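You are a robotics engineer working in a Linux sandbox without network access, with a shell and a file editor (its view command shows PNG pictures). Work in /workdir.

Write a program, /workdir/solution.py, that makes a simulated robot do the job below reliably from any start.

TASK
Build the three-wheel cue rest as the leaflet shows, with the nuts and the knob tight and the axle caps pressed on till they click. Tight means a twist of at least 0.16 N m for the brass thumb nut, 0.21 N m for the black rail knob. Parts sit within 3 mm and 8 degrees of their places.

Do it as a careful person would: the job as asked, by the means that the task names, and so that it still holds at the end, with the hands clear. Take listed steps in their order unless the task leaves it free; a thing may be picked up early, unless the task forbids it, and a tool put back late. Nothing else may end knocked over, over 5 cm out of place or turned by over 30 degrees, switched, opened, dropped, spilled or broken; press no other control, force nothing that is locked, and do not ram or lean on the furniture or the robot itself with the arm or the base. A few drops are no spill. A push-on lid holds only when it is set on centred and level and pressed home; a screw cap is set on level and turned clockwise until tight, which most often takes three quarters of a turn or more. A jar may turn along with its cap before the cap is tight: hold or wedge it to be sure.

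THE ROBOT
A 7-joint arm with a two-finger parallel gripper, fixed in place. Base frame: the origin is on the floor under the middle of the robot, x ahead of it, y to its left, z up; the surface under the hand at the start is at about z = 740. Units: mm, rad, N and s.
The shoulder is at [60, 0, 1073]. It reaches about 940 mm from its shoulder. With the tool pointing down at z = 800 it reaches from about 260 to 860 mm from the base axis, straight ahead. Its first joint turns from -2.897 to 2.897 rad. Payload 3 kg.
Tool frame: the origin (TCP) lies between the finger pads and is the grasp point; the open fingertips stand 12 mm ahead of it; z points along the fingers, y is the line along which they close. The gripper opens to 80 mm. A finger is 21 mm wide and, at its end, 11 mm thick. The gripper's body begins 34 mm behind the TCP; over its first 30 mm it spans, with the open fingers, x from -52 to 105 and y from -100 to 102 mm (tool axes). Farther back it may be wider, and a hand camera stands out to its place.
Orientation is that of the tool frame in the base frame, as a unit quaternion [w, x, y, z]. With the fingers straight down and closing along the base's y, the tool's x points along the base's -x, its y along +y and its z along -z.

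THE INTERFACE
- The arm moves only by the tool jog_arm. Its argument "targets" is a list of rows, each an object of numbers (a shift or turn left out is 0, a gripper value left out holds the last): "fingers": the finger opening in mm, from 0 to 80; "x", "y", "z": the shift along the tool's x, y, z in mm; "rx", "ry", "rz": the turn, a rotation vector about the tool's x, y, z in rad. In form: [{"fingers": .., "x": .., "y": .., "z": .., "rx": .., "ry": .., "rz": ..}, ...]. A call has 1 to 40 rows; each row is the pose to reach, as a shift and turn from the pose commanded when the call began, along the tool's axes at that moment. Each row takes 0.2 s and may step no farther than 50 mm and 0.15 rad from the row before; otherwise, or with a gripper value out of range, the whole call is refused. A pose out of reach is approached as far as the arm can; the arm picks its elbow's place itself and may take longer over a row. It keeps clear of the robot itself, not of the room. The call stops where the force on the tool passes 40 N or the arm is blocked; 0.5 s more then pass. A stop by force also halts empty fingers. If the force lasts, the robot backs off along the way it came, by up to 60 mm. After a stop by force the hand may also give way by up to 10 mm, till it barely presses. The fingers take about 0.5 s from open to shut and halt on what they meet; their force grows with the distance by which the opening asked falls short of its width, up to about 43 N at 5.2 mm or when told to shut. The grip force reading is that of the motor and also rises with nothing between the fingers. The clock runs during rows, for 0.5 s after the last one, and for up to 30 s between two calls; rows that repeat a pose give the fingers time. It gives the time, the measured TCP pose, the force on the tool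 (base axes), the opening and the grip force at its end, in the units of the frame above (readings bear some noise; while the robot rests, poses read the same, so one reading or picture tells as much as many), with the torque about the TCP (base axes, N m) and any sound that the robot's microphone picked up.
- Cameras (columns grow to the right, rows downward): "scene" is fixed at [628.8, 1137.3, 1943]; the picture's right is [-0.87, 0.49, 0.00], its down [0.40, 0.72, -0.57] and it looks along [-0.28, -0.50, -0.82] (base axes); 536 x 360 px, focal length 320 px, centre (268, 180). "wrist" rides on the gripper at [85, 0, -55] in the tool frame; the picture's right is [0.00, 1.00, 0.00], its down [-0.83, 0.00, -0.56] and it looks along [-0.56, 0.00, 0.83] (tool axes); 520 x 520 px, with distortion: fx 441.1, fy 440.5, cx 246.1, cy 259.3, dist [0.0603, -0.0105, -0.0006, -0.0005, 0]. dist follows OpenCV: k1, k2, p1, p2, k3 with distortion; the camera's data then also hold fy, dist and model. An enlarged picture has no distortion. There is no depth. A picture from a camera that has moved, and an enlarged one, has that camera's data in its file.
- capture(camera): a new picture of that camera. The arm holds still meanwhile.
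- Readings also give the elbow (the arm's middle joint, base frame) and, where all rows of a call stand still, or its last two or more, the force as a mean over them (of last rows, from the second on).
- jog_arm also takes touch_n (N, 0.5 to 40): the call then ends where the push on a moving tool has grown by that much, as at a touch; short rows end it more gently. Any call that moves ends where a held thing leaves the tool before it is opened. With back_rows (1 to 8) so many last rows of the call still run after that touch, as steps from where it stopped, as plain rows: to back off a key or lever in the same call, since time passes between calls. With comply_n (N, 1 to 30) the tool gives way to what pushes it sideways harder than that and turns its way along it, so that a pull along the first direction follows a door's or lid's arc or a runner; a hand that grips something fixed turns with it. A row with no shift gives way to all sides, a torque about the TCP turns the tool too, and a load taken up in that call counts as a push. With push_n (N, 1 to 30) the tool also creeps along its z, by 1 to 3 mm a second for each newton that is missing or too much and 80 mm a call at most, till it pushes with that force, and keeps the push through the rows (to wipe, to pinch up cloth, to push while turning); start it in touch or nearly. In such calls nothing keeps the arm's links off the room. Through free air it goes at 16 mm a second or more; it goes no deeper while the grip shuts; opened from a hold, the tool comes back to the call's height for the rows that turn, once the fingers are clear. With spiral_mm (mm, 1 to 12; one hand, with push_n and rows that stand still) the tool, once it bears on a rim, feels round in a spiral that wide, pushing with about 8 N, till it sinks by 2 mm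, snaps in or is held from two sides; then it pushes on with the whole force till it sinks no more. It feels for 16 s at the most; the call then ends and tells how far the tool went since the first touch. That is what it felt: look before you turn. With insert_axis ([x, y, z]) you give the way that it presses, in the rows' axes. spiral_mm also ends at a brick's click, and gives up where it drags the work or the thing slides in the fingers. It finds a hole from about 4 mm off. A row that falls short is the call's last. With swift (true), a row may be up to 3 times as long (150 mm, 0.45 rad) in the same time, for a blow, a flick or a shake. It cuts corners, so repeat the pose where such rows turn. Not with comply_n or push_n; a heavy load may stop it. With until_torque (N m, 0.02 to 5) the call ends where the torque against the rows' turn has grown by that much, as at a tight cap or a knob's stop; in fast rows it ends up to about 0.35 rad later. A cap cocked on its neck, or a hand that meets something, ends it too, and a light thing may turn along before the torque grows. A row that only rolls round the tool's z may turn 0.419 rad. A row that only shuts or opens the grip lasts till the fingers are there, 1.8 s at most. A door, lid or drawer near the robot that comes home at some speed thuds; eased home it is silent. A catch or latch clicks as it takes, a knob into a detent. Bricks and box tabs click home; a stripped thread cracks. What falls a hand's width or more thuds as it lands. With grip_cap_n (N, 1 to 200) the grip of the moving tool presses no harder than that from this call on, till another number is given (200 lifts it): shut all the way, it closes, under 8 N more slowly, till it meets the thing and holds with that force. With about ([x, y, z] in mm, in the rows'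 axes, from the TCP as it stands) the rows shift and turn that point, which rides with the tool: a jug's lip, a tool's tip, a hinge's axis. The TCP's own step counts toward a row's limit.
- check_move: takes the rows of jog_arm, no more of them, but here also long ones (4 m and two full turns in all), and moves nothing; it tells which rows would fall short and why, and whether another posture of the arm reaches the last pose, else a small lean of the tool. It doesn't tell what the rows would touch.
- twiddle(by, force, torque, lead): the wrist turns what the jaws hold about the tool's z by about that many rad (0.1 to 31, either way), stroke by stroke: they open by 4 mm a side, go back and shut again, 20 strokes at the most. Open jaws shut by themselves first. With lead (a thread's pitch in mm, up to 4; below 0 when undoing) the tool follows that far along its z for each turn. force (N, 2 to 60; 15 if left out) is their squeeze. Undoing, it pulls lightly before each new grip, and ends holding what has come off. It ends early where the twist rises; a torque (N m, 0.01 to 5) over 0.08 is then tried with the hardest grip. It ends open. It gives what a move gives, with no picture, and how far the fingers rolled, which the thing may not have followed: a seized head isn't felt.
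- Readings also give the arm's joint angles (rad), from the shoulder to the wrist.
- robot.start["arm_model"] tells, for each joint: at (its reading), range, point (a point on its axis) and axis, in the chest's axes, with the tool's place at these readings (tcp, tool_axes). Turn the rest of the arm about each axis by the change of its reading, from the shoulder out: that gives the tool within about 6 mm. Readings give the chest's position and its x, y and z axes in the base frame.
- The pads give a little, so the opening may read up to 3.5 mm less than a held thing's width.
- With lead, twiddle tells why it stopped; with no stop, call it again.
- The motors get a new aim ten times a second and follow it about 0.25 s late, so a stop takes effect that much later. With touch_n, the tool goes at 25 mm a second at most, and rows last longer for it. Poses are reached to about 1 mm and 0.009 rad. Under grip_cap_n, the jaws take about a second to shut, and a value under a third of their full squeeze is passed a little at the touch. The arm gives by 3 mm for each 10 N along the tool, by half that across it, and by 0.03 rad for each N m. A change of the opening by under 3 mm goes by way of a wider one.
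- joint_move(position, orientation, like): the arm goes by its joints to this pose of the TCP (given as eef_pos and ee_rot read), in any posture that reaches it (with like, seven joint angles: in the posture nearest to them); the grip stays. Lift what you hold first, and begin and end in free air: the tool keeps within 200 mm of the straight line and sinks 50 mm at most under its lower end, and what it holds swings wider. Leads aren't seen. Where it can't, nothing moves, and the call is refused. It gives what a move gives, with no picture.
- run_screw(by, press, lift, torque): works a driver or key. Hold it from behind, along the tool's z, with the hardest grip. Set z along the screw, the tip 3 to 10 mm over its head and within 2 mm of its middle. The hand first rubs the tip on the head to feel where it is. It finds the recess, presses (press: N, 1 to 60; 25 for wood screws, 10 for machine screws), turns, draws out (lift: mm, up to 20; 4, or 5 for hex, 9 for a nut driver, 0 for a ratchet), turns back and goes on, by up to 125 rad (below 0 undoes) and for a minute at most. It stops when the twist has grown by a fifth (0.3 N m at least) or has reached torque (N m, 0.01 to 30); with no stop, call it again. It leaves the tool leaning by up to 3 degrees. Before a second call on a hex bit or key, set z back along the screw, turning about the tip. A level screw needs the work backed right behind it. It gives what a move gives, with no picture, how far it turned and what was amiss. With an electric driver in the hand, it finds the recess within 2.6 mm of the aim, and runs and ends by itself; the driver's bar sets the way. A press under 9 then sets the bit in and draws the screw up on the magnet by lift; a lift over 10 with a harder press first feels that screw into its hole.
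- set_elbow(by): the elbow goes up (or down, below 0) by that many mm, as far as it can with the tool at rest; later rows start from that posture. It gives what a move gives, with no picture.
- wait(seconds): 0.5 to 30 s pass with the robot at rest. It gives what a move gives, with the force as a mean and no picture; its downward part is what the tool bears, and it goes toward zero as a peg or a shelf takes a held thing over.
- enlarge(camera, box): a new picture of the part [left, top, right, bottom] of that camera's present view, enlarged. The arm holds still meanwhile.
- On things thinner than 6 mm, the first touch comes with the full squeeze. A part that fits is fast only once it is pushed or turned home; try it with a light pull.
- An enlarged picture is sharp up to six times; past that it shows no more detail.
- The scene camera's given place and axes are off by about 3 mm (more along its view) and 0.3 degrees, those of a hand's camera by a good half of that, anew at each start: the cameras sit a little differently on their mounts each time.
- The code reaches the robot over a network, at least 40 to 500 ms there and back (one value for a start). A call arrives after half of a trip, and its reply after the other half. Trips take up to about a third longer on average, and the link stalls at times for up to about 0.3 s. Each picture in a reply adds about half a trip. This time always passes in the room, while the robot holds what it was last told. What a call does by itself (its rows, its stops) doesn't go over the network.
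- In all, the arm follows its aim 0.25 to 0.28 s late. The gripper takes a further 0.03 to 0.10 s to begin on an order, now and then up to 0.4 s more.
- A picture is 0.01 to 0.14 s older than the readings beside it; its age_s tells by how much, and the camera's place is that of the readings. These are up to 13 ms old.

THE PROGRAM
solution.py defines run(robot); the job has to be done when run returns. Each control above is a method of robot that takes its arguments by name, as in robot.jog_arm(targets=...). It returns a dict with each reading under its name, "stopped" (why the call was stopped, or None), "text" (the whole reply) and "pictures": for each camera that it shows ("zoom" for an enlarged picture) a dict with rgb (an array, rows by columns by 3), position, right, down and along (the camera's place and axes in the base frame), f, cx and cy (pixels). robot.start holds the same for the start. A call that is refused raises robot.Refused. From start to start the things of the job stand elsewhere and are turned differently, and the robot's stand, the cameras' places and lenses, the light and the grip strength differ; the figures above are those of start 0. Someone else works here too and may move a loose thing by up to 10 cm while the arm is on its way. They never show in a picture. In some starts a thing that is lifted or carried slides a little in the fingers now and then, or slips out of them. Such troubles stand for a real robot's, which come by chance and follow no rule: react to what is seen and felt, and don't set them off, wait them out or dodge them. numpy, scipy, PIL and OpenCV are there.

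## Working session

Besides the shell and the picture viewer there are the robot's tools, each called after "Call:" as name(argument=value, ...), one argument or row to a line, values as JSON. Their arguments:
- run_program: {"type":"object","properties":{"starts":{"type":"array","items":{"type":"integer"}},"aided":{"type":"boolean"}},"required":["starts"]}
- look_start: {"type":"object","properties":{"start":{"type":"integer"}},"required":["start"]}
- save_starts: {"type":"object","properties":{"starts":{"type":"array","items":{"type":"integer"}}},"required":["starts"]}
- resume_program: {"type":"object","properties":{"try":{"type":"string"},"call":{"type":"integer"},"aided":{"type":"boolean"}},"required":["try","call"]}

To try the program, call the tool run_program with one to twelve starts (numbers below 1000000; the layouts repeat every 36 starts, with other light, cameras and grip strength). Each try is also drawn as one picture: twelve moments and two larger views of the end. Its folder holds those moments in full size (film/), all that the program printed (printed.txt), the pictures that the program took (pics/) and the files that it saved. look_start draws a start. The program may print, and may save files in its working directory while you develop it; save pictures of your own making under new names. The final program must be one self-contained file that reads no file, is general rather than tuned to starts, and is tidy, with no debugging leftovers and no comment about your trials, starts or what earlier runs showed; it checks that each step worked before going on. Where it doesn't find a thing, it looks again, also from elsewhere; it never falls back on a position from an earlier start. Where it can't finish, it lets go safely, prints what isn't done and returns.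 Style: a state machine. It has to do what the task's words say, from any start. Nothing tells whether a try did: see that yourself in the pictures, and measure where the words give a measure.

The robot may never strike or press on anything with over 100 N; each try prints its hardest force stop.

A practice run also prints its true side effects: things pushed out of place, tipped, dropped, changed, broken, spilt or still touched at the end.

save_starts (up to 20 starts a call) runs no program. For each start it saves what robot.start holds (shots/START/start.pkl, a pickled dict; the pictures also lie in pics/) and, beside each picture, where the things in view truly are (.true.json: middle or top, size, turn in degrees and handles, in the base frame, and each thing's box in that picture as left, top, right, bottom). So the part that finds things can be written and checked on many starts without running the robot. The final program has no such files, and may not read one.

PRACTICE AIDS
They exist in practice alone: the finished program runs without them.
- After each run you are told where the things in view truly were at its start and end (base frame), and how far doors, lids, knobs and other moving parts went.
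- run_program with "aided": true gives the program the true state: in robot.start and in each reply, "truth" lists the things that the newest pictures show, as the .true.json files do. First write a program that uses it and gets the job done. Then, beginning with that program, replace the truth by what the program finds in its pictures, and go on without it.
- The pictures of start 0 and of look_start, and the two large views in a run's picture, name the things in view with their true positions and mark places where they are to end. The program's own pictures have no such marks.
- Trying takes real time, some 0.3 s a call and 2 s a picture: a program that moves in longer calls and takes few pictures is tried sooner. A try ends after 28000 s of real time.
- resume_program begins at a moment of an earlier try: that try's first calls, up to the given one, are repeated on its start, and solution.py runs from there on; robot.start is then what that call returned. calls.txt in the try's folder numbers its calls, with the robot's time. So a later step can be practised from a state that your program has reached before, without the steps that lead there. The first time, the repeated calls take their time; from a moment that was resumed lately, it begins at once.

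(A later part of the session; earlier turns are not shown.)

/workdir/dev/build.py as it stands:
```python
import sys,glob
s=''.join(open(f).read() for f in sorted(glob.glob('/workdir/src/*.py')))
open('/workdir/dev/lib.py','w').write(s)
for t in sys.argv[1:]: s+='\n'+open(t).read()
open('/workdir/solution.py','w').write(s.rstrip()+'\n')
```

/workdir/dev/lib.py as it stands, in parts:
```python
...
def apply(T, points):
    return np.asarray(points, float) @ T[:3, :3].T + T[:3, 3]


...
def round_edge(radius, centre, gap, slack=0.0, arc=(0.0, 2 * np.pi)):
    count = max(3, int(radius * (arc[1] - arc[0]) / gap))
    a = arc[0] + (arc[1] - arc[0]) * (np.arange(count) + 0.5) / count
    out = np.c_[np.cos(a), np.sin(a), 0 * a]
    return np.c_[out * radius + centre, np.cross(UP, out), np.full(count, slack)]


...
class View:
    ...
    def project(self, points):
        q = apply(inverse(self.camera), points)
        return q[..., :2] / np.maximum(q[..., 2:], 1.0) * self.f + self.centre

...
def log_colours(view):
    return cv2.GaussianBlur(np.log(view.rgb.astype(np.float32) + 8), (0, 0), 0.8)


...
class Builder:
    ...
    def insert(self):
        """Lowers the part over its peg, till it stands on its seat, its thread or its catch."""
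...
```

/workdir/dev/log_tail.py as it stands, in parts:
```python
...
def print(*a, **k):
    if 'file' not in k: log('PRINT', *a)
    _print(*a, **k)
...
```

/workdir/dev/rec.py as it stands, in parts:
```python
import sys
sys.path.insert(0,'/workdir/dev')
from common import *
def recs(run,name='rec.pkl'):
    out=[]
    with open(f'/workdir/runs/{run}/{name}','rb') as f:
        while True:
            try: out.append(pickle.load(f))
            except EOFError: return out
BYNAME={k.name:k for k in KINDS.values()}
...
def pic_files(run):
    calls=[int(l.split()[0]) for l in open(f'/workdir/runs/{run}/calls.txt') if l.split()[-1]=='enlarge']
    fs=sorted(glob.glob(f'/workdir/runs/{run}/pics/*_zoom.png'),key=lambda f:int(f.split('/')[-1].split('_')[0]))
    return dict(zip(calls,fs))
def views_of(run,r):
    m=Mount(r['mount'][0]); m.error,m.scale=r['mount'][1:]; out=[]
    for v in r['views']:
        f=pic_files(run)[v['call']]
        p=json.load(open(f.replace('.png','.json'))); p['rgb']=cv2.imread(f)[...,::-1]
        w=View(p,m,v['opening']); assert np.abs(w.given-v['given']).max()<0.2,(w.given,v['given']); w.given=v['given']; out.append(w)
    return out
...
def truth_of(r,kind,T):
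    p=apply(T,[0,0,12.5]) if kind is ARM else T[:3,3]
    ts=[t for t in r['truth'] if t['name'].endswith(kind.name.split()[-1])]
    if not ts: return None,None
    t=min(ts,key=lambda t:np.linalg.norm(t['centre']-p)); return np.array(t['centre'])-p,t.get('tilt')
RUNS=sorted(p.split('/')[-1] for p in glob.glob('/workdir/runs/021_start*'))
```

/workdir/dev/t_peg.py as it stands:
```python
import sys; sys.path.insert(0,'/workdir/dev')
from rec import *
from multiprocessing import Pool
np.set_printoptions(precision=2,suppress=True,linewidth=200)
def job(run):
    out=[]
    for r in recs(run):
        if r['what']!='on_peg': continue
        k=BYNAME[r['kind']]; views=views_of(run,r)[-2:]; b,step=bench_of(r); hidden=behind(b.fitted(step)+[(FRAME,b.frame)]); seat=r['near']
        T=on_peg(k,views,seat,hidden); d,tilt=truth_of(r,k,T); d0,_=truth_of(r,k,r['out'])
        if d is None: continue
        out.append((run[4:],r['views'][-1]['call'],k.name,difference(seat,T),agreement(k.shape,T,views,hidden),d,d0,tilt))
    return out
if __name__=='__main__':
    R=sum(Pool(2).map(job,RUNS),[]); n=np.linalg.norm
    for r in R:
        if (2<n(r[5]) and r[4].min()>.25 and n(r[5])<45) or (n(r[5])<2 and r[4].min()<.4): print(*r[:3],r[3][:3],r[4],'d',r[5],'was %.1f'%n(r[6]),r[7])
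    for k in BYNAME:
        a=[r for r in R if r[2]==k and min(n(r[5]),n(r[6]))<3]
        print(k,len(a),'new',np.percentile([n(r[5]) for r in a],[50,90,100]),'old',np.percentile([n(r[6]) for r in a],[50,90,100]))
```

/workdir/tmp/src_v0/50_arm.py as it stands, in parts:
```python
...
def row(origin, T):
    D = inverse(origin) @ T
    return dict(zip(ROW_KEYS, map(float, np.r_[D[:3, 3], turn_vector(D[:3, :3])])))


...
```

```bash
cd /workdir && dev/lg 021_start12 262 300 | cut -c1-170; echo; dev/lg 021_start13 140 190 | cut -c1-170; echo;  dev/lg 021_start12 1048 1110 | cut -c1-170
```

```text
#262 guess 0.44 [-113. 37. 8.] tilt 74 truth d [121.97 55.07 -10.66] tilt 0
#263 guess 0.48 [ 52. -85. 8.] tilt 102 truth d [176.19 173.93 -10.92] tilt 0
#264 guess 0.35 [-10. -22. 8.] tilt 90 truth d [133.34 126.96 -11.02] tilt 0
#265 guess 0.40 [-66. 13. 8.] tilt 96 truth d [105.73 105.06 -11.06] tilt 0
#266 guess 0.43 [-111. 42. 8.] tilt 74 truth d [116.58 52.62 -10.67] tilt 0
#267 guess 0.52 [108. -70. 7.] tilt 97 truth d [126.2 202.65 -10.33] tilt 0
#268 guess 0.47 [94. 3. 8.] tilt 80 truth d [ 85. 140.6 -11.13] tilt 0
#269 guess 0.46 [ 9. 16. 8.] tilt 83 truth d [ 92.55 113.85 -10.9 ] tilt 0
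#271 guess 0.48 [154. 18. 8.] tilt 67 truth d [ 31.04 172.56 -10.75] tilt 0
#272 guess 0.46 [93. 15. 8.] tilt 75 truth d [ 76.82 131.59 -10.98] tilt 0
#273 guess 0.29 [51. 87. 8.] tilt 72 truth d [ 56.29 50.6 -10.79] tilt 0
#274 guess 0.70 [ -5. 157. 5.] tilt 3 truth d [ 3.66 3.37 -7.61] tilt 0
#274 CHOOSE 3 washer hitches 1 q [-0.27 0.52 -0.1 1.34 -0.2 1.66 -0.59] elbow z 1305.8
#274 INSPECT 3 washer hitches 1
#282 locate washer [ 710.09 -145.56 758. ] tilt 0 ag [0.54 0.66] spot [-2.74 -2.82] truth d [0.91 0.56 0. ] tilt 0
#282 locate spacer [ 710.27 -149.06 753.17] tilt 70 ag [0.23 0.23] spot [-2.92 0.68] no truth
#282 locate axle cap [ 711.81 -145.34 754.45] tilt 59 ag [0.25 0.24] spot [-4.46 -3.03] truth d [-291.81 -102.66 -9.45] tilt 0
#282 likeness washer 0.57 shade [-0.5 0.72]
#282 likeness spacer 0.23 shade [-0.51 0.7 ]
#282 likeness axle cap -0.06 shade [-0.49 0.72]
#282 PICK 3 washer hitches 1
#282 grasp w 20 32 yaw 0.74 lean 0.00 held [0. 0. 9.2] [ 0. -0.] r 666
#293 in_hand [-0.88 -0.19 9.12] moved [-0.34 -0.19 -0.37] axis [ 0.01 -0.01] ag [0.54] w 18.9 truth d [0.17 0.6 0.33] tilt 2
#298 XDROP from [-56.05 58.94] now [([-65.0, 162.0, -3.0], 0), ([-57.0, 61.0, 1.0], 0), ([55.0, 162.0, -3.0], 0)]
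#299 PRINT washer: test drop
#299 RECOVER 3 washer hitches 2 q [-0.41 0.47 0.09 2.13 -0.07 0.55 -0.79] elbow z 1318.1

#140 {'wheel': 3, 'clamp bar': 1, 'rail knob': 1, 'thumb nut': 4, 'axle cap': 3, 'spacer': 4, 'washer': 2, 'slide arm': 1} [ 0.2 -1.48 -0.01] 0.9993322045220886 [ 0.01 -0
#140 COMB 1 slide arm hitches 2
#144 guess 0.28 [-101. 55. 8.] tilt 19 truth d [64.32 -8.75 -2.65] tilt 0
#145 guess 0.32 [ 9. 174. 9.] tilt 91 truth d [-116.52 55.73 -3.97] tilt 0
#146 guess 0.74 [ 42. -133. -7.] tilt 1 truth d [-0.52 0.84 -0.19] tilt 0
#147 guess 0.33 [ 97. -34. 7.] tilt 78 truth d [ 22.31 -117.29 -4.99] tilt 0
#147 CHOOSE 1 slide arm hitches 2 q [ 0.56 0.31 0.7 1.76 -0.63 1.39 -0.96] elbow z 1352.7
#147 INSPECT 1 slide arm hitches 2
#156 locate slide arm [493.19 430.26 754.01] tilt 0 ag [0.56 0.48] spot [ 0.49 -0.3 ] truth d [-0.19 0.74 -0.51] tilt 0
#156 PICK 1 slide arm hitches 2
#156 grasp w 20 28 yaw -0.07 lean 0.00 held [-15. -0. 9.] [ 0. -0.] r 596
#165 in_hand [-15.06 -0.33 8.68] moved [ 0.13 -0.33 -0.17] axis [ 0. -0.] ag [0.58] w 19.0 truth d [-0.52 0.9 -0.33] tilt 0
#165 CARRY 1 slide arm hitches 2
#167 INSERT 1 slide arm hitches 2
#169 frame [-0.09 0.56 0.01] seat [-0.46 0.33] ag [0.52]
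#171 in_hand [-14.95 -0.51 8.68] moved [ 0.1 -0.18 0.01] axis [ 0. -0.] ag [0.62] w 19.0 truth d [-0.09 0.28 0.56] tilt 0
#176 height 0.18 xy [0.04 0.29] F [0.3 1.4 2.8]
#179 CHECK 1 slide arm hitches 2
#183 frame [ 0.16 -0.03 -0.27] seat [0.29 0.13] ag [0.48]
#183 on_peg [-0.32 0.52 -0.76 0. -0. 0. ] ag [0.54] truth d [-0.7 0.44 0.29] tilt 0
#183 CHOOSE 1 slide arm hitches 2 q [ 0.34 0.75 0.81 1.87 -0.73 0.85 -0.32] elbow z 1264.8
#183 SEARCH 2 slide arm hitches 0

#1048 CHOOSE 11 spacer hitches 6 q [-0.46 0.66 -0.27 1.81 0.26 0.7 -0.87] elbow z 1274.1
#1048 SEARCH 11 spacer hitches 6
#1054 {'wheel': 3, 'clamp bar': 1, 'rail knob': 1, 'axle cap': 3, 'spacer': 1} [-0.96 -1.56 0.44] 1.0011684612394085 [-0.28 -0.44 -0.02]
#1054 COMB 11 spacer hitches 6
#1059 guess 0.22 [-72. -83. 8.] tilt 83 no truth
#1060 guess 0.27 [-74. -72. 8.] tilt 81 no truth
#1061 guess 0.40 [-116. 38. 8.] tilt 72 no truth
#1062 guess 0.32 [ 52. -79. 8.] tilt 80 no truth
#1063 guess 0.39 [ 8. -25. 7.] tilt 89 truth d [-6.32 44.19 6.55] tilt 0
#1064 guess 0.37 [-27. -6. 8.] tilt 87 truth d [4.61 5.16 5.96] tilt 0
#1065 guess 0.25 [-71. 70. 8.] tilt 28 truth d [-18.31 -79.73 6.35] tilt 0
#1066 guess 0.50 [114. -64. 8.] tilt 84 no truth
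#1067 guess 0.63 [96. -3. 8.] tilt 102 truth d [-36.66 78.56 6. ] tilt 0
#1068 guess 0.29 [33. 61. 8.] tilt 85 truth d [-37.13 -11.63 5.82] tilt 0
#1069 guess 0.20 [-66. 78. 8.] tilt 91 no truth
#1070 guess 0.41 [157. 26. 8.] tilt 69 no truth
#1071 guess 0.39 [88. 62. 8.] tilt 78 no truth
#1072 guess 0.28 [44. 59. 8.] tilt 93 no truth
#1073 guess 0.26 [ -6. 156. 8.] tilt 49 no truth
#1073 CHOOSE 11 spacer hitches 6 q [-0.13 0.29 -0.19 1.73 -0.4 1.29 -1.11] elbow z 1354.4
#1073 INSPECT 11 spacer hitches 6
#1081 locate spacer [ 679.04 -346.21 780.44] tilt 89 ag [0.44 0.07] spot [-12.37 10.65] no truth
#1081 locate axle cap [ 658.49 -346.97 769.92] tilt 85 ag [0.11 0.62] spot [ 8.17 11.41] truth d [-238.49 98.97 -24.92] tilt 0
#1081 likeness spacer 0.17 shade [-0.06 -0.17]
#1081 likeness axle cap -0.07 shade [ 0.02 -0.22]
#1081 CHOOSE 11 spacer hitches 6 q [-0.47 0.67 -0.04 1.63 0.03 0.84 -1.12] elbow z 1269.9
#1081 INSPECT 11 spacer hitches 6
#1089 locate spacer [ 626. -384.64 751.31] tilt 76 ag [0.41 0.16] spot [ 9.48 -6.16] no truth
#1089 locate axle cap [ 627.72 -380.36 752.77] tilt 89 ag [0.26 0.46] spot [ 7.76 -10.44] truth d [-207.72 132.36 -7.77] tilt 0
#1089 likeness spacer 0.23 shade [-0.27 -0.2 ]
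#1089 likeness axle cap 0.01 shade [-0.27 -0.14]
#1089 CHOOSE 11 spacer hitches 6 q [-0.55 0.67 -0.06 1.62 0.04 0.84 -1.13] elbow z 1269.5
#1089 INSPECT 11 spacer hitches 6
#1097 locate spacer [ 551.41 -425.54 753.33] tilt 1 ag [0.59 0.64] spot [1.04 0.34] truth d [ 0.59 0.54 -0.33] tilt 180
#1097 locate axle cap [ 551.44 -425.56 751.61] tilt 179 ag [0.69 0.66] spot [1.01 0.36] truth d [-131.44 177.56 -6.61] tilt 0
#1097 likeness spacer 0.60 shade [0.29 0.13]
#1097 likeness axle cap 0.37 shade [ 0.1 -0.18]
#1097 PICK 11 spacer hitches 6
#1097 grasp w 15 27 yaw 0.71 lean 0.01 held [0. 0. 9.6] [-0. -0.] r 650
#1106 in_hand [-0.35 -0.21 9.95] moved [ 0.08 -0.21 0.31] axis [-0.01 -0.01] ag [0.53] w 13.5 truth d [0.55 0.32 0.4 ] tilt 180
#1106 CARRY 11 spacer hitches 6
#1108 INSERT 11 spacer hitches 6
#1110 frame [ 0.42 0.45 -0.53] seat [-0.15 0.92] ag [0.36] base [ 0.81 0.62 -0.02]
```

```bash
cd /workdir && sed -n 1570,1584p runs/021_start7/calls.txt; ls runs/021_start7/ | grep "d15[6-9]"; ls runs/021_start7/film | head -20
```

```text
1570 3199.1 s check_move
1571 3204.1 s jog_arm
1572 3205.8 s jog_arm
1573 3206.3 s enlarge
1574 3207.8 s enlarge
1575 3218.8 s check_move
1576 3220.4 s jog_arm
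1577 3223.8 s jog_arm
1578 3224.2 s enlarge
1579 3227.8 s jog_arm
1580 3229.3 s jog_arm
1581 3230.8 s jog_arm
1582 3232.3 s wait
1583 3233.7 s jog_arm
1584 3235.4 s jog_arm
d1565_peg_axlecap.jpg
d1574_loc_clampbar.jpg
d1593_loc_clampbar.jpg
00_0s.png
01_102s.png
02_218s.png
03_342s.png
04_688s.png
05_1077s.png
06_1474s.png
07_2015s.png
08_2748s.png
09_3219s.png
10_3769s.png
11_4279s.png
```

```bash
cd /workdir && cat > tmp/mos.py <<'E'
import sys; sys.path.insert(0,'/workdir/dev')
from rec import *
run=sys.argv[1]; pf=pic_files(run); ims=[]
for c in sys.argv[2:]:
    c=int(c); c=min(pf,key=lambda k:abs(k-c))
    im=cv2.resize(cv2.imread(pf[c]),(400,400)); im=np.clip(im*1.25,0,255).astype(np.uint8); cv2.putText(im,str(c),(5,20),0,.7,(0,0,255),2); ims.append(im)
while len(ims)%4 and len(ims)>4: ims.append(ims[0]*0)
cv2.imwrite('/workdir/tmp/m.png',np.vstack([np.hstack(ims[i:i+4]) for i in range(0,len(ims),4)]))
E
python3 tmp/mos.py 021_start7 1573 1574 1578 1587
```

```text
(no output)
```

View /workdir/tmp/m.png

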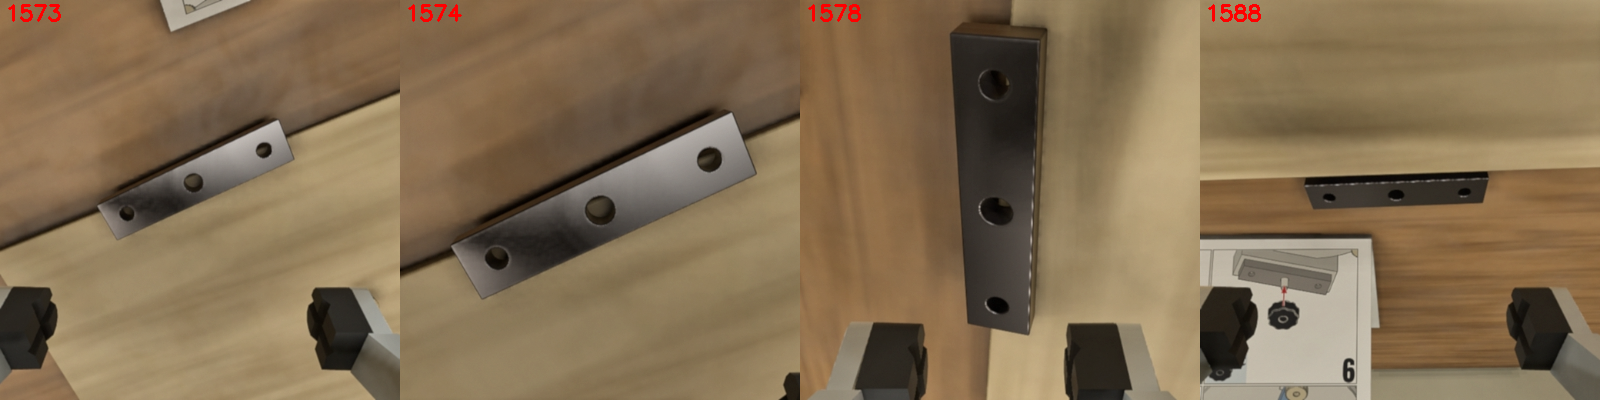

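```bash
cd /workdir && W=170 dev/lq 021_start19 96 420 | grep -v "guess" | head -90
```

```text
#96 XDROP from [30.8 44.29] now [([-58.0, -2.0, 17.0], 0), ([-14.0, 48.0, -0.0], 169), ([96.0, 346.0, 5.0], 0)]
#97 PRINT slide arm: test drop
#97 RECOVER 1 slide arm hitches 1 q [ 0.21 0.42 0.13 2.25 -0.9 0.17 -0.48] elbow z 1325.3
#105 on_peg [-1.94 -0.13 2.53 -0.02 -0. -0.01] ag [0.09] truth d [-42.29 -0.25 -20.03] tilt 169
#109 on_peg [ 0.01 -0.41 -2.15 0.01 -0.02 -0. ] ag [0.08 0.07] truth d [-43.83 -1.2 -15.34] tilt 169
#113 on_peg [-1.3 0.68 -1.61 -0.03 0.01 0.01] ag [0.03 0.1 0.1 ] truth d [-41.61 -1.35 -15.88] tilt 169
#113 SEARCH 1 slide arm hitches 2
#119 {'slide arm': 1, 'wheel': 3, 'clamp bar': 1, 'rail knob': 1, 'thumb nut': 3, 'axle cap': 3, 'spacer': 3, 'washer': 3} [-2.05 -1.14 -1.45] 0.9991495677231774 [0.18 0.
#119 COMB 1 slide arm hitches 2
#134 locate slide arm [546.45 242.08 773.17] tilt 169 ag [0.51 0.5 ] spot [0.06 0.02] truth d [-0.12 -0.8 0.1 ] tilt 169
#134 grasp w 20 32 yaw -1.72 lean 0.75 held [ 5.33 0. 21.12] [-0.81 -0. ] r 540
#139 {'touch_n': 5} ['r 12: touch'] [0.2, -0.3, 0.0] 31.6
#143 in_hand [ 3.91 0.14 22.54] moved [-0.15 0.14 0.05] axis [-0.81 -0. ] ag [0.59] w 18.8 truth d [ 0.16 -1.14 -0.14] tilt 169
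#143 LAY_DOWN 1 slide arm hitches 2
#146 {'touch_n': 3} ['r 9: touch'] [-0.7, -0.2, 0.8] 18.8
#157 locate slide arm [512.98 33.36 807.91] tilt 114 ag [0.05 0.1 ] spot [-0.64 -3.96]
#165 locate slide arm [656.85 536.33 754. ] tilt 0 ag [0.51 0.56] spot [ 2.78 -0.64] truth d [ 0.15 -0.33 -0.5 ] tilt 0
#165 grasp w 20 32 yaw 1.17 lean 0.15 held [-29.96 0. 14.37] [-0.15 0. ] r 789
#174 in_hand [-29.72 -0.03 13.75] moved [-0.12 -0.03 0.1 ] axis [-0.15 -0. ] ag [0.54] w 19.1 truth d [-0.48 -0.91 -0.51] tilt 0
#174 LAY_DOWN 1 slide arm hitches 3
#177 {'touch_n': 3} ['r 9: touch'] [-0.1, 0.0, 0.7] 19.1
#188 locate slide arm [652.42 51.06 754.01] tilt 0 ag [0.47 0.54] spot [ 0.2 -0.38] truth d [-0.42 -1.06 -0.51] tilt 0
#188 grasp w 20 32 yaw 0.50 lean 0.00 held [15. 0. 9.] [-0. -0.] r 608
#197 in_hand [14.31 0.08 9.28] moved [-0.14 0.08 0.42] axis [-0. 0.] ag [0.6] w 18.9 truth d [ 0.23 -0.89 0.52] tilt 0
#204 in_hand [14.29 0.09 9.32] moved [-0.02 0.01 0.04] axis [0. 0.] ag [0.6] w 18.9 truth d [0.18 0.11 0.37] tilt 0
#206 height 2.93 xy [ 0.2 -0.14] F [-0.5 0.4 0.3]
#213 on_peg [ 0.16 0.51 -0.75 0.01 0. 0.01] ag [0.68] truth d [ 0.23 -0.83 0.26] tilt 0
#221 locate slide arm [522.47 36.03 801.25] tilt 179 ag [0.3 0.05] spot [-10.13 -6.64]
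#232 locate slide arm [504.25 36.02 808.86] tilt 176 ag [0.08 0.15] spot [ 8.09 -6.62]
#236 SEARCH 2 slide arm hitches 0
#254 {'wheel': 3, 'clamp bar': 1, 'rail knob': 1, 'thumb nut': 3, 'axle cap': 3, 'spacer': 3, 'washer': 3, 'slide arm': 1} [-2.05 -1.14 -1.45] 0.9991495677231774 [0.18 0.
#262 locate slide arm [506.9 32.49 809.23] tilt 115 ag [0.15 0.12] spot [ 5.44 -3.09]
#265 SEARCH 2 slide arm hitches 1
#283 {'wheel': 3, 'clamp bar': 1, 'rail knob': 1, 'thumb nut': 3, 'axle cap': 3, 'spacer': 3, 'washer': 3, 'slide arm': 1} [-2.05 -1.14 -1.45] 0.9991495677231774 [0.18 0.
#283 COMB 2 slide arm hitches 2
#304 locate slide arm [665.2 159.88 757.51] tilt 170 ag [0.24 0.27] spot [-6.69 -5.29] truth d [-75.66 78.1 32.82] tilt 0
#312 locate slide arm [513.92 35.31 812.16] tilt 115 ag [0.14 0.12] spot [-1.59 -5.92]
#315 SEARCH 2 slide arm hitches 2
#333 {'wheel': 3, 'clamp bar': 1, 'rail knob': 1, 'thumb nut': 3, 'axle cap': 3, 'spacer': 3, 'washer': 3, 'slide arm': 1} [-2.05 -1.14 -1.45] 0.9991495677231774 [0.18 0.
#341 locate slide arm [507.16 31.38 810.58] tilt 115 ag [0.17 0.13] spot [ 5.18 -1.98]
#344 SEARCH 2 slide arm hitches 3
#362 {'wheel': 3, 'clamp bar': 1, 'rail knob': 1, 'thumb nut': 3, 'axle cap': 3, 'spacer': 3, 'washer': 3, 'slide arm': 1} [-2.05 -1.14 -1.45] 0.9991495677231774 [0.18 0.
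#362 COMB 2 slide arm hitches 4
#380 locate slide arm [667.79 160.36 757.46] tilt 18 ag [0.14 0.13] spot [-10.46 -5.4 ]
#388 locate slide arm [505.13 36.52 807.83] tilt 176 ag [0.06 0.16] spot [ 7.21 -7.13]
#392 SEARCH 2 slide arm hitches 4
#400 joint_move [ 0.09 -0.03 -0.29 2.48 -0.01 0.7 -0.78]
#412 {'wheel': 3, 'clamp bar': 1, 'rail knob': 1, 'thumb nut': 3, 'axle cap': 3, 'spacer': 3, 'washer': 3, 'slide arm': 1} [-2.05 -1.14 -1.45] 0.9991495677231774 [0.18 0.
#420 locate slide arm [509.72 32.42 812. ] tilt 115 ag [0.11 0.15] spot [ 2.62 -3.02]
```

```bash
cd /workdir && python3 tmp/mos.py 021_start19 133 143 152 157 216 221 258 262; ls runs/021_start19/*.png runs/021_start19/*.json 2>/dev/null | head
```

```text
runs/021_start19/film.png
```

View /workdir/tmp/m.png

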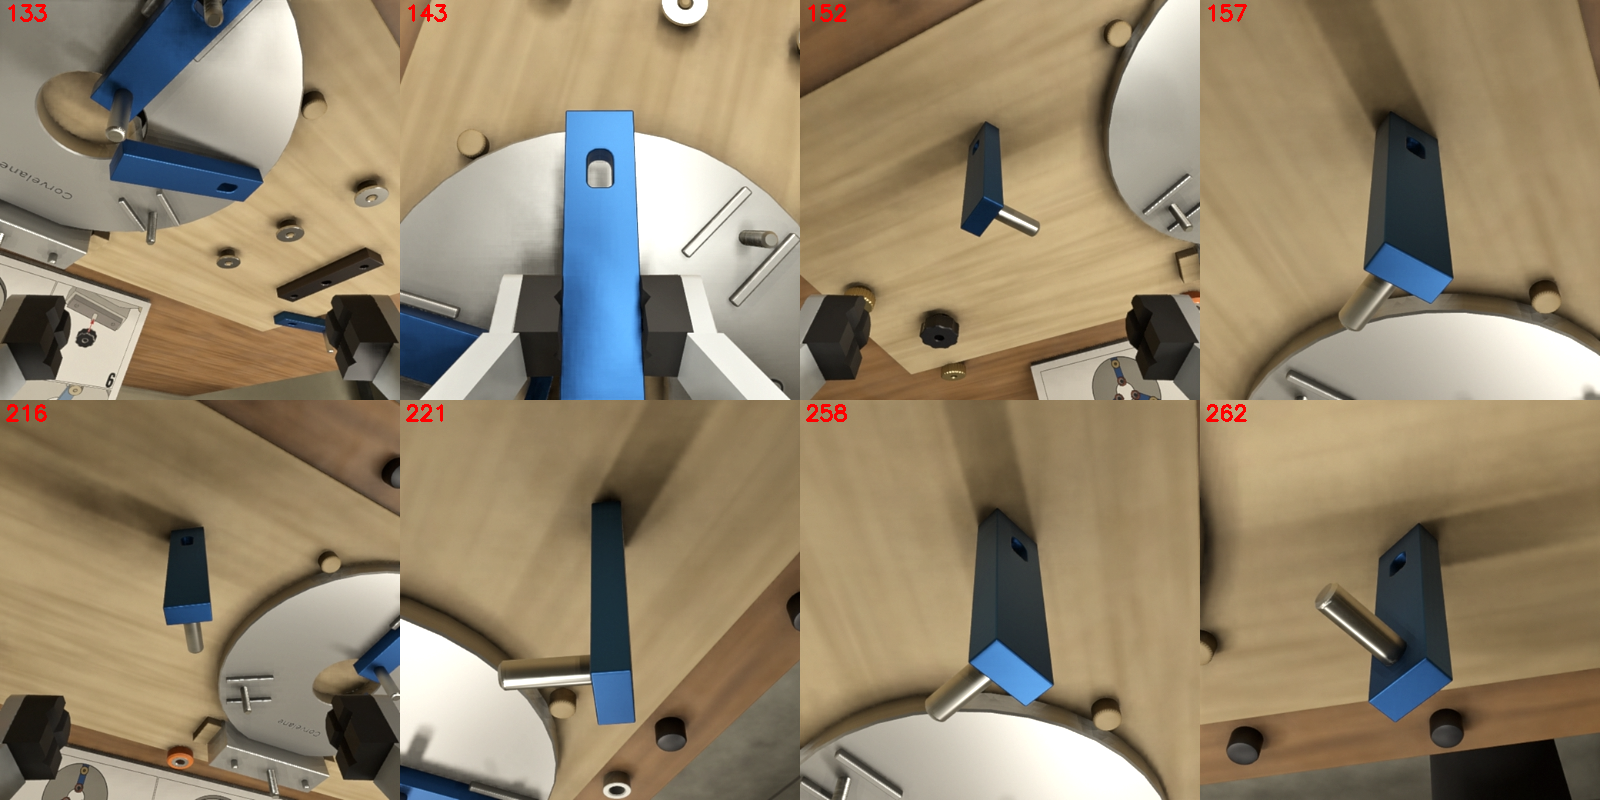

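```bash
cd /workdir && grep -n "XDROP" runs/021_start17/log.txt runs/021_start8/log.txt runs/021_start12/log.txt | cut -c1-150 | grep -v "start12.*#[0-9]\{3\} "; n=$(grep XDROP runs/021_start17/log.txt | head -1 | awk '{print substr($3,2)}'); W=150 dev/lq 021_start17 $n $((n+330)) | grep -v "guess\|{'wheel\|joint_move\|touch_n" | head -70
```

```text
runs/021_start17/log.txt:40:  425   206 #134     XDROP from [19.98  0.88] now [([29.0, 50.0, 17.0], 0), ([-59.0, -1.0, 17.0], 0), ([-21.0, 2.0, 8.0], 
runs/021_start17/log.txt:191: 1833   783 #432     XDROP from [20.53  0.32] now [([39.0, 70.0, 11.0], 0), ([-0.0, -4.0, -11.0], 180)]
runs/021_start8/log.txt:41:  487   258 #139     XDROP from [-8.67 45.06] now [([30.0, 50.0, 17.0], 0), ([-14.0, 37.0, 36.0], 31), ([-58.0, -1.0, 17.0]
runs/021_start12/log.txt:514: 4335  1885 #1146     XDROP from [-27.85 -22.46] now [([-28.0, -21.0, 10.0], 25)]
runs/021_start12/log.txt:589: 4985  2152 #1313     XDROP from [-34.01 -11.25] now [([-58.0, -30.0, 8.0], 90)]
runs/021_start12/log.txt:704: 5892  2520 #1559     XDROP from [100.78  20.32] now [([204.0, 77.0, -10.0], 144)]
#134 XDROP from [19.98 0.88] now [([29.0, 50.0, 17.0], 0), ([-59.0, -1.0, 17.0], 0), ([-21.0, 2.0, 8.0], 89)]
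#135 PRINT slide arm: test drop
#135 RECOVER 2 slide arm hitches 1 q [ 0.29 0.77 0.8 1.95 -0.6 0.69 -1.1 ] elbow z 1261.3
#138 SEARCH 2 slide arm hitches 1
#144 COMB 2 slide arm hitches 1
#159 locate slide arm [319.13 530.51 767.97] tilt 89 ag [0.49 0.57] spot [0.38 0.12] truth d [-0.82 -0.08 0.74] tilt 89
#159 DRAG 2 slide arm hitches 1
#159 PRINT slide arm: the fingers can't get at the part
#159 RECOVER 2 slide arm hitches 2 q [ 0.31 0.58 0.82 2.05 -0.6 0.77 -0.71] elbow z 1308.3
#170 locate slide arm [319.16 530.34 768.36] tilt 89 ag [0.52 0.55] spot [-0.03 0.17] truth d [-0.87 0.09 0.34] tilt 89
#170 DRAG 2 slide arm hitches 2
#170 PRINT slide arm: the fingers can't get at the part
#170 RECOVER 2 slide arm hitches 3 q [ 0.26 0.62 0.88 2.04 -0.67 0.8 -1.17] elbow z 1297.7
#181 locate slide arm [319.48 530.41 768.29] tilt 88 ag [0.56 0.55] spot [-0.32 -0.07] truth d [-1.18 0.02 0.37] tilt 89
#181 DRAG 2 slide arm hitches 3
#181 PRINT slide arm: the fingers can't get at the part
#181 RECOVER 2 slide arm hitches 4 q [ 0.13 0.78 1.06 1.99 -0.89 0.92 -2.35] elbow z 1265.9
#184 SEARCH 2 slide arm hitches 4
#210 locate slide arm [319.42 530.22 768.68] tilt 88 ag [0.55 0.52] spot [0.06 0.18] truth d [-1.12 0.2 -0.04] tilt 89
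#210 DRAG 2 slide arm hitches 5
#210 PRINT slide arm: the fingers can't get at the part
#210 RECOVER 2 slide arm hitches 6 q [ 0.05 0.91 1.18 1.98 -1.02 1.02 -2.29] elbow z 1239.2
#213 SEARCH 2 slide arm hitches 6
#231 COMB 2 slide arm hitches 7
#246 locate slide arm [319.08 530.4 768.49] tilt 89 ag [0.47 0.55] spot [-0.18 0.13] truth d [-0.79 0.03 0.23] tilt 89
#246 DRAG 2 slide arm hitches 7
#246 PRINT slide arm: the fingers can't get at the part
#246 RECOVER 2 slide arm hitches 8 q [ 0.15 0.72 1.01 2.03 -0.83 0.87 -0.58] elbow z 1281.0
#257 locate slide arm [319.03 530.41 768.05] tilt 89 ag [0.52 0.54] spot [ 0.05 -0.01] truth d [-0.77 0.02 0.64] tilt 89
#257 DRAG 2 slide arm hitches 8
#257 PRINT slide arm: the fingers can't get at the part
#257 RECOVER 2 slide arm hitches 9 q [ 0.1 0.79 1.08 2.01 -0.89 0.93 -1.04] elbow z 1266.0
#268 locate slide arm [319.6 530.26 768.53] tilt 88 ag [0.55 0.54] spot [-0.18 -0.04] truth d [-1.29 0.17 0.12] tilt 89
#268 DRAG 2 slide arm hitches 9
#268 drag 15 yaw 1.20 lean 0.00 on part [-33.97 23.8 0.68] by [-121.64 36.72]
#273 {'push_n': 6} ['r 11: the force on the tool passed its limit at 40 N (the readings are from after the stop)'] [-0.3, 0.2, 0.5] 0.0
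#283 locate slide arm [280.5 539.21 771.06] tilt 90 ag [0.54 0.53] spot [-6.61 3.45] truth d [-0.3 0.09 -0.11] tilt 90
#283 grasp w 8 20 yaw 0.17 lean 0.55 held [-17.38 -29.1 18.82] [0.85 0. ] r 553
#292 in_hand [-17.34 -29.01 19.61] moved [-0.15 0.09 0.29] axis [ 0.86 -0.01] ag [0.52] w 6.7 truth d [-0.07 0.01 -0.12] tilt 90
#292 LAY_DOWN 2 slide arm hitches 10
#306 locate slide arm [130.17 665.87 754. ] tilt 0 ag [0.58 0.52] spot [-1.92 1.27] truth d [-0.17 0.13 -0.5 ] tilt 0
#306 grasp w 20 32 yaw -0.49 lean 0.00 held [-15. 0. 9.] [0. 0.] r 656
#316 in_hand [-14.78 0.09 9.26] moved [-0.04 0.09 0.13] axis [-0.01 0.01] ag [0.65] w 18.5 truth d [-0.22 -0.25 -0.45] tilt 0
#322 in_hand [-14.74 0.1 9.33] moved [0.04 0.01 0.06] axis [-0.01 0.01] ag [0.65] w 18.5 truth d [-0.76 -0.27 0.04] tilt 0
#327 height -0.18 xy [-0.41 -0.03] F [ 0. -0.4 0.6]
#334 on_peg [-0.07 0.14 -0.19 -0.02 0.01 0. ] ag [0.48] truth d [-1.06 -0.48 -0.32] tilt 0
#342 locate washer [258.42 682.38 758. ] tilt 0 ag [0.45 0.65] spot [-1.25 1.78] truth d [-0.42 -0.38 -0. ] tilt 0
#342 locate spacer [261.11 681.56 754. ] tilt 62 ag [0.19 0.29] spot [-3.94 2.61] truth d [ 220.89 -404.56 -1. ] tilt 0
#342 locate axle cap [258.54 679.79 760.32] tilt 19 ag [0.25 0.27] spot [-1.37 4.38] truth d [ 164.46 -290.79 -6.32] tilt 0
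#342 grasp w 20 32 yaw 0.81 lean 0.00 held [ 0. -0. 9.2] [-0. -0.] r 711
#352 in_hand [-0.14 0.18 9.25] moved [-0.15 0.18 -0.04] axis [ 0.01 -0. ] ag [0.6] w 18.9 truth d [ 0.19 -0.46 0.29] tilt 1
#358 in_hand [-0.19 0.2 9.28] moved [-0.05 0.02 0.03] axis [ 0.01 -0.01] ag [0.6] w 18.9 truth d [-0.52 0.1 0.14] tilt 0
#363 height 3.34 xy [-0.01 -0.45] F [ 0.8 0.7 -0.6]
#370 on_peg [ 0.2 0.24 -0.33 -0. 0.01 -0. ] ag [0.63] truth d [0. 0.04 0.35] tilt 0
#374 on_peg [ 0.97 0.2 -0.49 -0. 0. -0.01] ag [0.52] truth d [0.13 0.24 0.01] tilt 0
#382 locate washer [173.68 597.49 758. ] tilt 0 ag [0.39 0.63] spot [-3.49 -1.19] truth d [-0.68 0.51 -0. ] tilt 0
#382 locate spacer [176.55 597.04 754.16] tilt 63 ag [0.2 0.26] spot [-6.35 -0.74] truth d [ 305.45 -320.04 -1.16] tilt 0
#382 locate axle cap [173.94 595.21 760.4 ] tilt 29 ag [0.26 0.3 ] spot [-3.75 1.09] truth d [ 249.06 -206.21 -6.4 ] tilt 0
#382 grasp w 20 32 yaw 0.71 lean 0.00 held [0. 0. 9.2] [-0. 0.] r 608
#391 in_hand [-0.28 0.19 9.55] moved [-0.22 0.19 -0.15] axis [0. 0.01] ag [0.62] w 19.1 truth d [-0.63 -0.47 -0.09] tilt 1
#397 in_hand [-0.3 0.2 9.56] moved [-0.02 0.01 0.02] axis [0. 0.01] ag [0.62] w 19.1 truth d [-0.04 -0.11 0.06] tilt 1
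#399 height 3.52 xy [-0.02 0.65] F [-0.1 0.4 -0.8]
#406 on_peg [-0.26 -0.37 1.01 -0. -0.01 -0. ] ag [0.58] truth d [-0.8 1.09 -1.04] tilt 0
#410 on_peg [-0.98 0.06 -0.3 0. -0. 0.01] ag [0.57] truth d [-0.73 0.04 -0.22] tilt 0
#418 locate washer [215.91 639.94 758.49] tilt 1 ag [0.54 0.64] spot [-2.31 1.84] truth d [ 0.09 0.06 -0.49] tilt 0
#418 locate spacer [218.86 639.71 754.47] tilt 63 ag [0.22 0.26] spot [-5.26 2.07] truth d [ 263.14 -362.71 -1.47] tilt 0
#418 locate axle cap [216.1 637.29 760.51] tilt 20 ag [0.27 0.26] spot [-2.49 4.5 ] truth d [ 206.9 -248.29 -6.51] tilt 0
#418 grasp w 20 32 yaw 0.76 lean 0.01 held [ 0. -0. 9.2] [-0. 0.] r 659
#427 in_hand [-0.33 0.19 8.94] moved [0.05 0.19 0.22] axis [-0.01 0.01] ag [0.54] w 18.9 truth d [-0.46 0.33 -0.4 ] tilt 2
#432 XDROP from [20.53 0.32] now [([39.0, 70.0, 11.0], 0), ([-0.0, -4.0, -11.0], 180)]
```

```bash
cd /workdir && cat dev/t_shade.py | head -40; cat dev/common.py; cat dev/ed.py
```

```text
import sys
sys.path.insert(0,'/workdir/dev')
from t_plan import *
def shade(shape,T,views,ground):
    out=[]
    for view in views:
        light=log_colours(view).mean(2)
        def sample(points):
            px=view.project(points); ok=view.shows(px)&~behind_fingers(view,points); u,v=px[ok].round().astype(int).T
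            return light[v,u],ok
        part,_=sample(apply(T,shape.surface*0.85))
        around=round_edge(shape.radius+8,T[:3,3],1.0)[:,:3]; around[:,2]=ground.height[ground.cells(around)]
        wood,ok=sample(around); wood=wood-TABLE_TINT.mean()*(around[ok,2]==TABLE)
        out.append(np.median(part)-np.percentile(wood,70))
    return np.array(out)
def one(s):
    b,ms=scene(s); P,m,tr,F,B=loaded(s); groups={}; L=[]
    for i,(l,p,t) in enumerate(P):
        if l[0]=='part' and P[i-1][0]==l: groups.setdefault(l[1:3],[]).append(p)
    for ((name,c),ps),(k,T,ag,t) in zip(groups.items(),ms):
        if k in (CAP,SPACER,WASHER,KNOB):
            vs=[mk(p,m) for p in ps]; L.append((k.name,s,shade(k.shape,T,vs,b.ground).round(2).tolist(),round(k.bottom(T),1),t.get('tilt')))
    return L
if __name__=='__main__':
    R=sorted(sum(Pool(2).map(one,sorted(DATA)),[]))
    for k in ('axle cap','spacer','washer','rail knob'):
        print(k,' '.join(f"{r[1]}:{np.mean(r[2]):.2f}" for r in R if r[0]==k))
import sys,pickle,json,glob,time
sys.path.insert(0,'/workdir/dev')
from lib import *
np.set_printoptions(precision=3,suppress=True,linewidth=170)
def draw(view,shape,T,hidden=None,im=None,reach=.15):
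    if im is None: im=np.clip(view.rgb[...,::-1]*1.4,0,255).astype(np.uint8).copy()
    o=Outline(view,shape,T,hidden); off,tr,sp=o.match(reach)
    for (u,v),t in zip(o.pixels,tr): cv2.circle(im,(int(u*16+.5),int(v*16+.5)),20,(0,255,0) if t>.3 else (0,0,255),-1,cv2.LINE_AA,4)
    return im
def sheet(ims,cols,path,size=None):
    if size: ims=[cv2.resize(i,(size,size),interpolation=cv2.INTER_AREA) for i in ims]
    ims=list(ims)
    while len(ims)%cols: ims.append(ims[0]*0)
    cv2.imwrite(path,np.vstack([np.hstack(ims[i:i+cols]) for i in range(0,len(ims),cols)]))
def load_view(png,mount):
    p=json.load(open(png.replace('.png','.json'))); p['rgb']=cv2.imread(png)[...,::-1]; return View(p,mount)
def default_mount():
    R=np.array([[0,1,0],[-.8273,0,-.5618],[-.5618,0,.8273]]).T
    return Mount(pose(Rotation.from_matrix(R).as_matrix(),[85.1,0,-55.5]))
DATA={int(p.split('start')[1].split('/')[0]):p for p in sorted(glob.glob('/workdir/runs/01[2-9]_start*/data.pkl'))}
def load(s):
    pics,given,clock=pickle.load(open(DATA[s],'rb')); m=Mount(given); out=[]; truth={}
    for lab,p,tr,tcp in pics:
        out.append((lab,p,tcp))
        for t in tr: truth[(t['name'],tuple(t['centre']))]=t
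    return out,m,list(truth.values())
def mk(p,m):
    p=dict(p); p['rgb']=cv2.imdecode(p['rgb'],1); return View(p,m)
def bgr(v,g=1.3): return np.clip(v.rgb[...,::-1]*g,0,255).astype(np.uint8).copy()
def loaded(s):
    P,m,tr=load(s); m.error,m.scale,F,B=pickle.load(open('/workdir/tmp/cal.pkl','rb'))[s]
    return P,m,tr,F,B
def mk(p,m,op=80):
    p=dict(p); p['rgb']=cv2.imdecode(p['rgb'],1); return View(p,m,op)
KINDS=dict(arm=ARM,bar=BAR,washer=WASHER,spacer=SPACER,wheel=WHEEL,cap=CAP,nut=NUT,knob=KNOB)
def KIND(n):
    for k,v in KINDS.items():
        if n.endswith(k): return v
import glob
def sub(a,b,path=None):
    hits=[p for p in ([path] if path else sorted(glob.glob('/workdir/src/*.py'))) if a in open(p).read()]
    assert len(hits)==1 and open(hits[0]).read().count(a)==1,(hits,a)
    s=open(hits[0]).read(); open(hits[0],'w').write(s.replace(a,b))
def cut(a,z,b):
    """replace from a up to (not including) z"""
    hits=[p for p in sorted(glob.glob('/workdir/src/*.py')) if a in open(p).read()]
    assert len(hits)==1 and open(hits[0]).read().count(a)==1,(hits,a)
    s=open(hits[0]).read(); i=s.index(a); j=s.index(z,i+1) if z else len(s); open(hits[0],'w').write(s[:i]+b+s[j:])
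```

```bash
cd /workdir && export OMP_NUM_THREADS=1 OPENBLAS_NUM_THREADS=1 && python3 dev/build.py && cat > dev/t_shade2.py <<'E'
import sys; sys.path.insert(0,'/workdir/dev')
from rec import *
from multiprocessing import Pool
def job(run):
    out=[]
    for r in recs(run):
        if r['what']!='locate' or r['kind'] not in ('spacer','axle cap','washer'): continue
        k=BYNAME[r['kind']]; T=r['out']; d,tilt=truth_of(r,k,T)
        if d is None or np.linalg.norm(d)>3: continue
        vs=views_of(run,r); row=[]
        for view in vs:
            light = log_colours(view).mean(2)
            part, around = (light[tuple(np.clip(view.project(points), 0, view.size - 1).astype(int).T[::-1])] for points in (apply(T, 0.85 * k.shape.surface), round_edge(k.shape.radius + 8, T[:3, 3], 1.0)[:, :3]))
            row.append([np.median(part),np.percentile(part,80),np.percentile(around,70)])
        out.append((run[9:],k.name,np.linalg.norm((T-r['frame'])[:2,3])<105,T[2,3],np.mean(row,0),tilt,r['views'][-1]['call']))
    return out
if __name__=='__main__':
    R=sum(Pool(2).map(job,RUNS),[]); pickle.dump(R,open('/workdir/tmp/sh.pkl','wb'))
    for run in sorted({r[0] for r in R},key=int):
        for k in ('spacer','axle cap'):
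            a=[r for r in R if r[0]==run and r[1]==k]
            off=[r for r in a if not r[2]]; on=[r for r in a if r[2]]
            f=lambda L,i:'%.2f..%.2f'%(min(r[4][i] for r in L),max(r[4][i] for r in L)) if L else '-'
            g=lambda L,i:'%.2f..%.2f'%(min(r[4][i]-r[4][2] for r in L),max(r[4][i]-r[4][2] for r in L)) if L else '-'
            print(run,k[:6],'off',len(off),'part',f(off,0),'around',f(off,2),'shade',g(off,0),g(off,1),'| on',len(on),'part',f(on,0),'around',f(on,2),'shade',g(on,0),g(on,1))
E
python3 dev/t_shade2.py
```

```text
0 spacer off 3 part 4.98..5.02 around 4.42..4.79 shade 0.22..0.59 0.32..0.67 | on 1 part 4.95..4.95 around 4.97..4.97 shade -0.03..-0.03 0.10..0.10
0 axle c off 3 part 3.68..3.74 around 4.73..4.77 shade -1.09..-1.02 -0.79..-0.75 | on 1 part 3.76..3.76 around 4.98..4.98 shade -1.21..-1.21 -0.95..-0.95
7 spacer off 9 part 4.89..5.01 around 4.61..4.73 shade 0.26..0.33 0.35..0.42 | on 1 part 4.90..4.90 around 4.84..4.84 shade 0.05..0.05 0.17..0.17
7 axle c off 8 part 3.51..3.66 around 4.60..4.71 shade -1.20..-1.01 -0.93..-0.73 | on 1 part 3.60..3.60 around 4.89..4.89 shade -1.29..-1.29 -1.01..-1.01
11 spacer off 15 part 4.76..4.89 around 4.18..4.60 shade 0.25..0.59 0.38..0.71 | on 13 part 4.25..4.69 around 4.33..4.48 shade -0.20..0.33 0.38..0.58
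11 axle c off 24 part 3.44..3.67 around 4.53..4.71 shade -1.09..-1.03 -0.81..-0.74 | on 0 part - around - shade - -
12 spacer off 8 part 4.96..5.17 around 4.55..4.94 shade 0.04..0.52 0.32..0.70 | on 0 part - around - shade - -
12 axle c off 3 part 3.85..4.07 around 4.65..4.94 shade -1.09..-0.61 -0.79..-0.37 | on 2 part 3.80..4.09 around 5.22..5.27 shade -1.42..-1.18 -1.15..-1.00
13 spacer off 9 part 4.91..5.04 around 4.29..4.46 shade 0.56..0.71 0.64..0.80 | on 0 part - around - shade - -
13 axle c off 3 part 3.83..3.91 around 4.51..4.59 shade -0.68..-0.67 -0.42..-0.41 | on 0 part - around - shade - -
15 spacer off 48 part 4.81..5.09 around 4.47..4.79 shade 0.10..0.53 0.30..0.68 | on 0 part - around - shade - -
15 axle c off 48 part 3.59..3.98 around 4.40..4.80 shade -1.07..-0.62 -0.77..-0.31 | on 0 part - around - shade - -
16 spacer off 4 part 5.13..5.23 around 4.53..4.89 shade 0.26..0.64 0.36..0.73 | on 14 part 4.36..4.77 around 4.55..4.77 shade -0.21..0.04 0.37..0.44
16 axle c off 12 part 3.80..3.88 around 4.85..4.94 shade -1.09..-1.03 -0.81..-0.74 | on 0 part - around - shade - -
17 spacer off 15 part 4.92..5.13 around 4.50..4.88 shade 0.20..0.57 0.30..0.65 | on 0 part - around - shade - -
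17 axle c off 15 part 3.68..3.85 around 4.78..4.89 shade -1.10..-1.02 -0.79..-0.71 | on 0 part - around - shade - -
```

```bash
cd /workdir && export OMP_NUM_THREADS=1 OPENBLAS_NUM_THREADS=1 && (time python3 dev/t_peg.py) 2>&1 | cut -c1-170 | tail -45
```

```text
start11 330 slide arm [-1.19 -0.23 -0.17] [0.58 0.37] d [ 0.86 -1.11 -0.26] was 2.7 0
start11 1132 thumb nut [-0.46 -1.53  0.39] [0.43] d [ 1.77 -0.3   1.09] was 0.9 0
start12 515 thumb nut [1.11 0.89 0.34] [0.42] d [ 1.62 -0.48  1.18] was 0.5 0
start12 1410 axle cap [ 0.08 -0.04 -0.06] [0.54] d [ 1.29  1.27 -0.88] was 1.6 0
start15 326 washer [-0.77 -0.6   0.06] [0.33] d [ 2.46 -5.27  9.09] was 8.7 74
start7 670 thumb nut [1.34 0.91 0.29] [0.46] d [1.19 1.38 1.36] was 0.9 0
slide arm 61 new [0.88 1.41 1.83] old [1.13 2.16 3.62]
clamp bar 3 new [0.66 0.93 1.  ] old [0.7  1.22 1.35]
washer 20 new [0.58 1.18 1.46] old [0.69 1.49 1.71]
spacer 17 new [0.96 1.37 1.61] old [0.98 1.58 1.71]
wheel 9 new [0.82 1.02 1.05] old [0.65 0.97 1.11]
axle cap 15 new [0.83 1.03 2.01] old [0.87 1.39 1.55]
thumb nut 82 new [0.8  1.53 2.27] old [0.74 1.14 1.83]
rail knob 5 new [1.06 1.2  1.25] old [1.07 1.11 1.13]

real	5m48.961s
user	9m6.135s
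sys	0m10.823s
```

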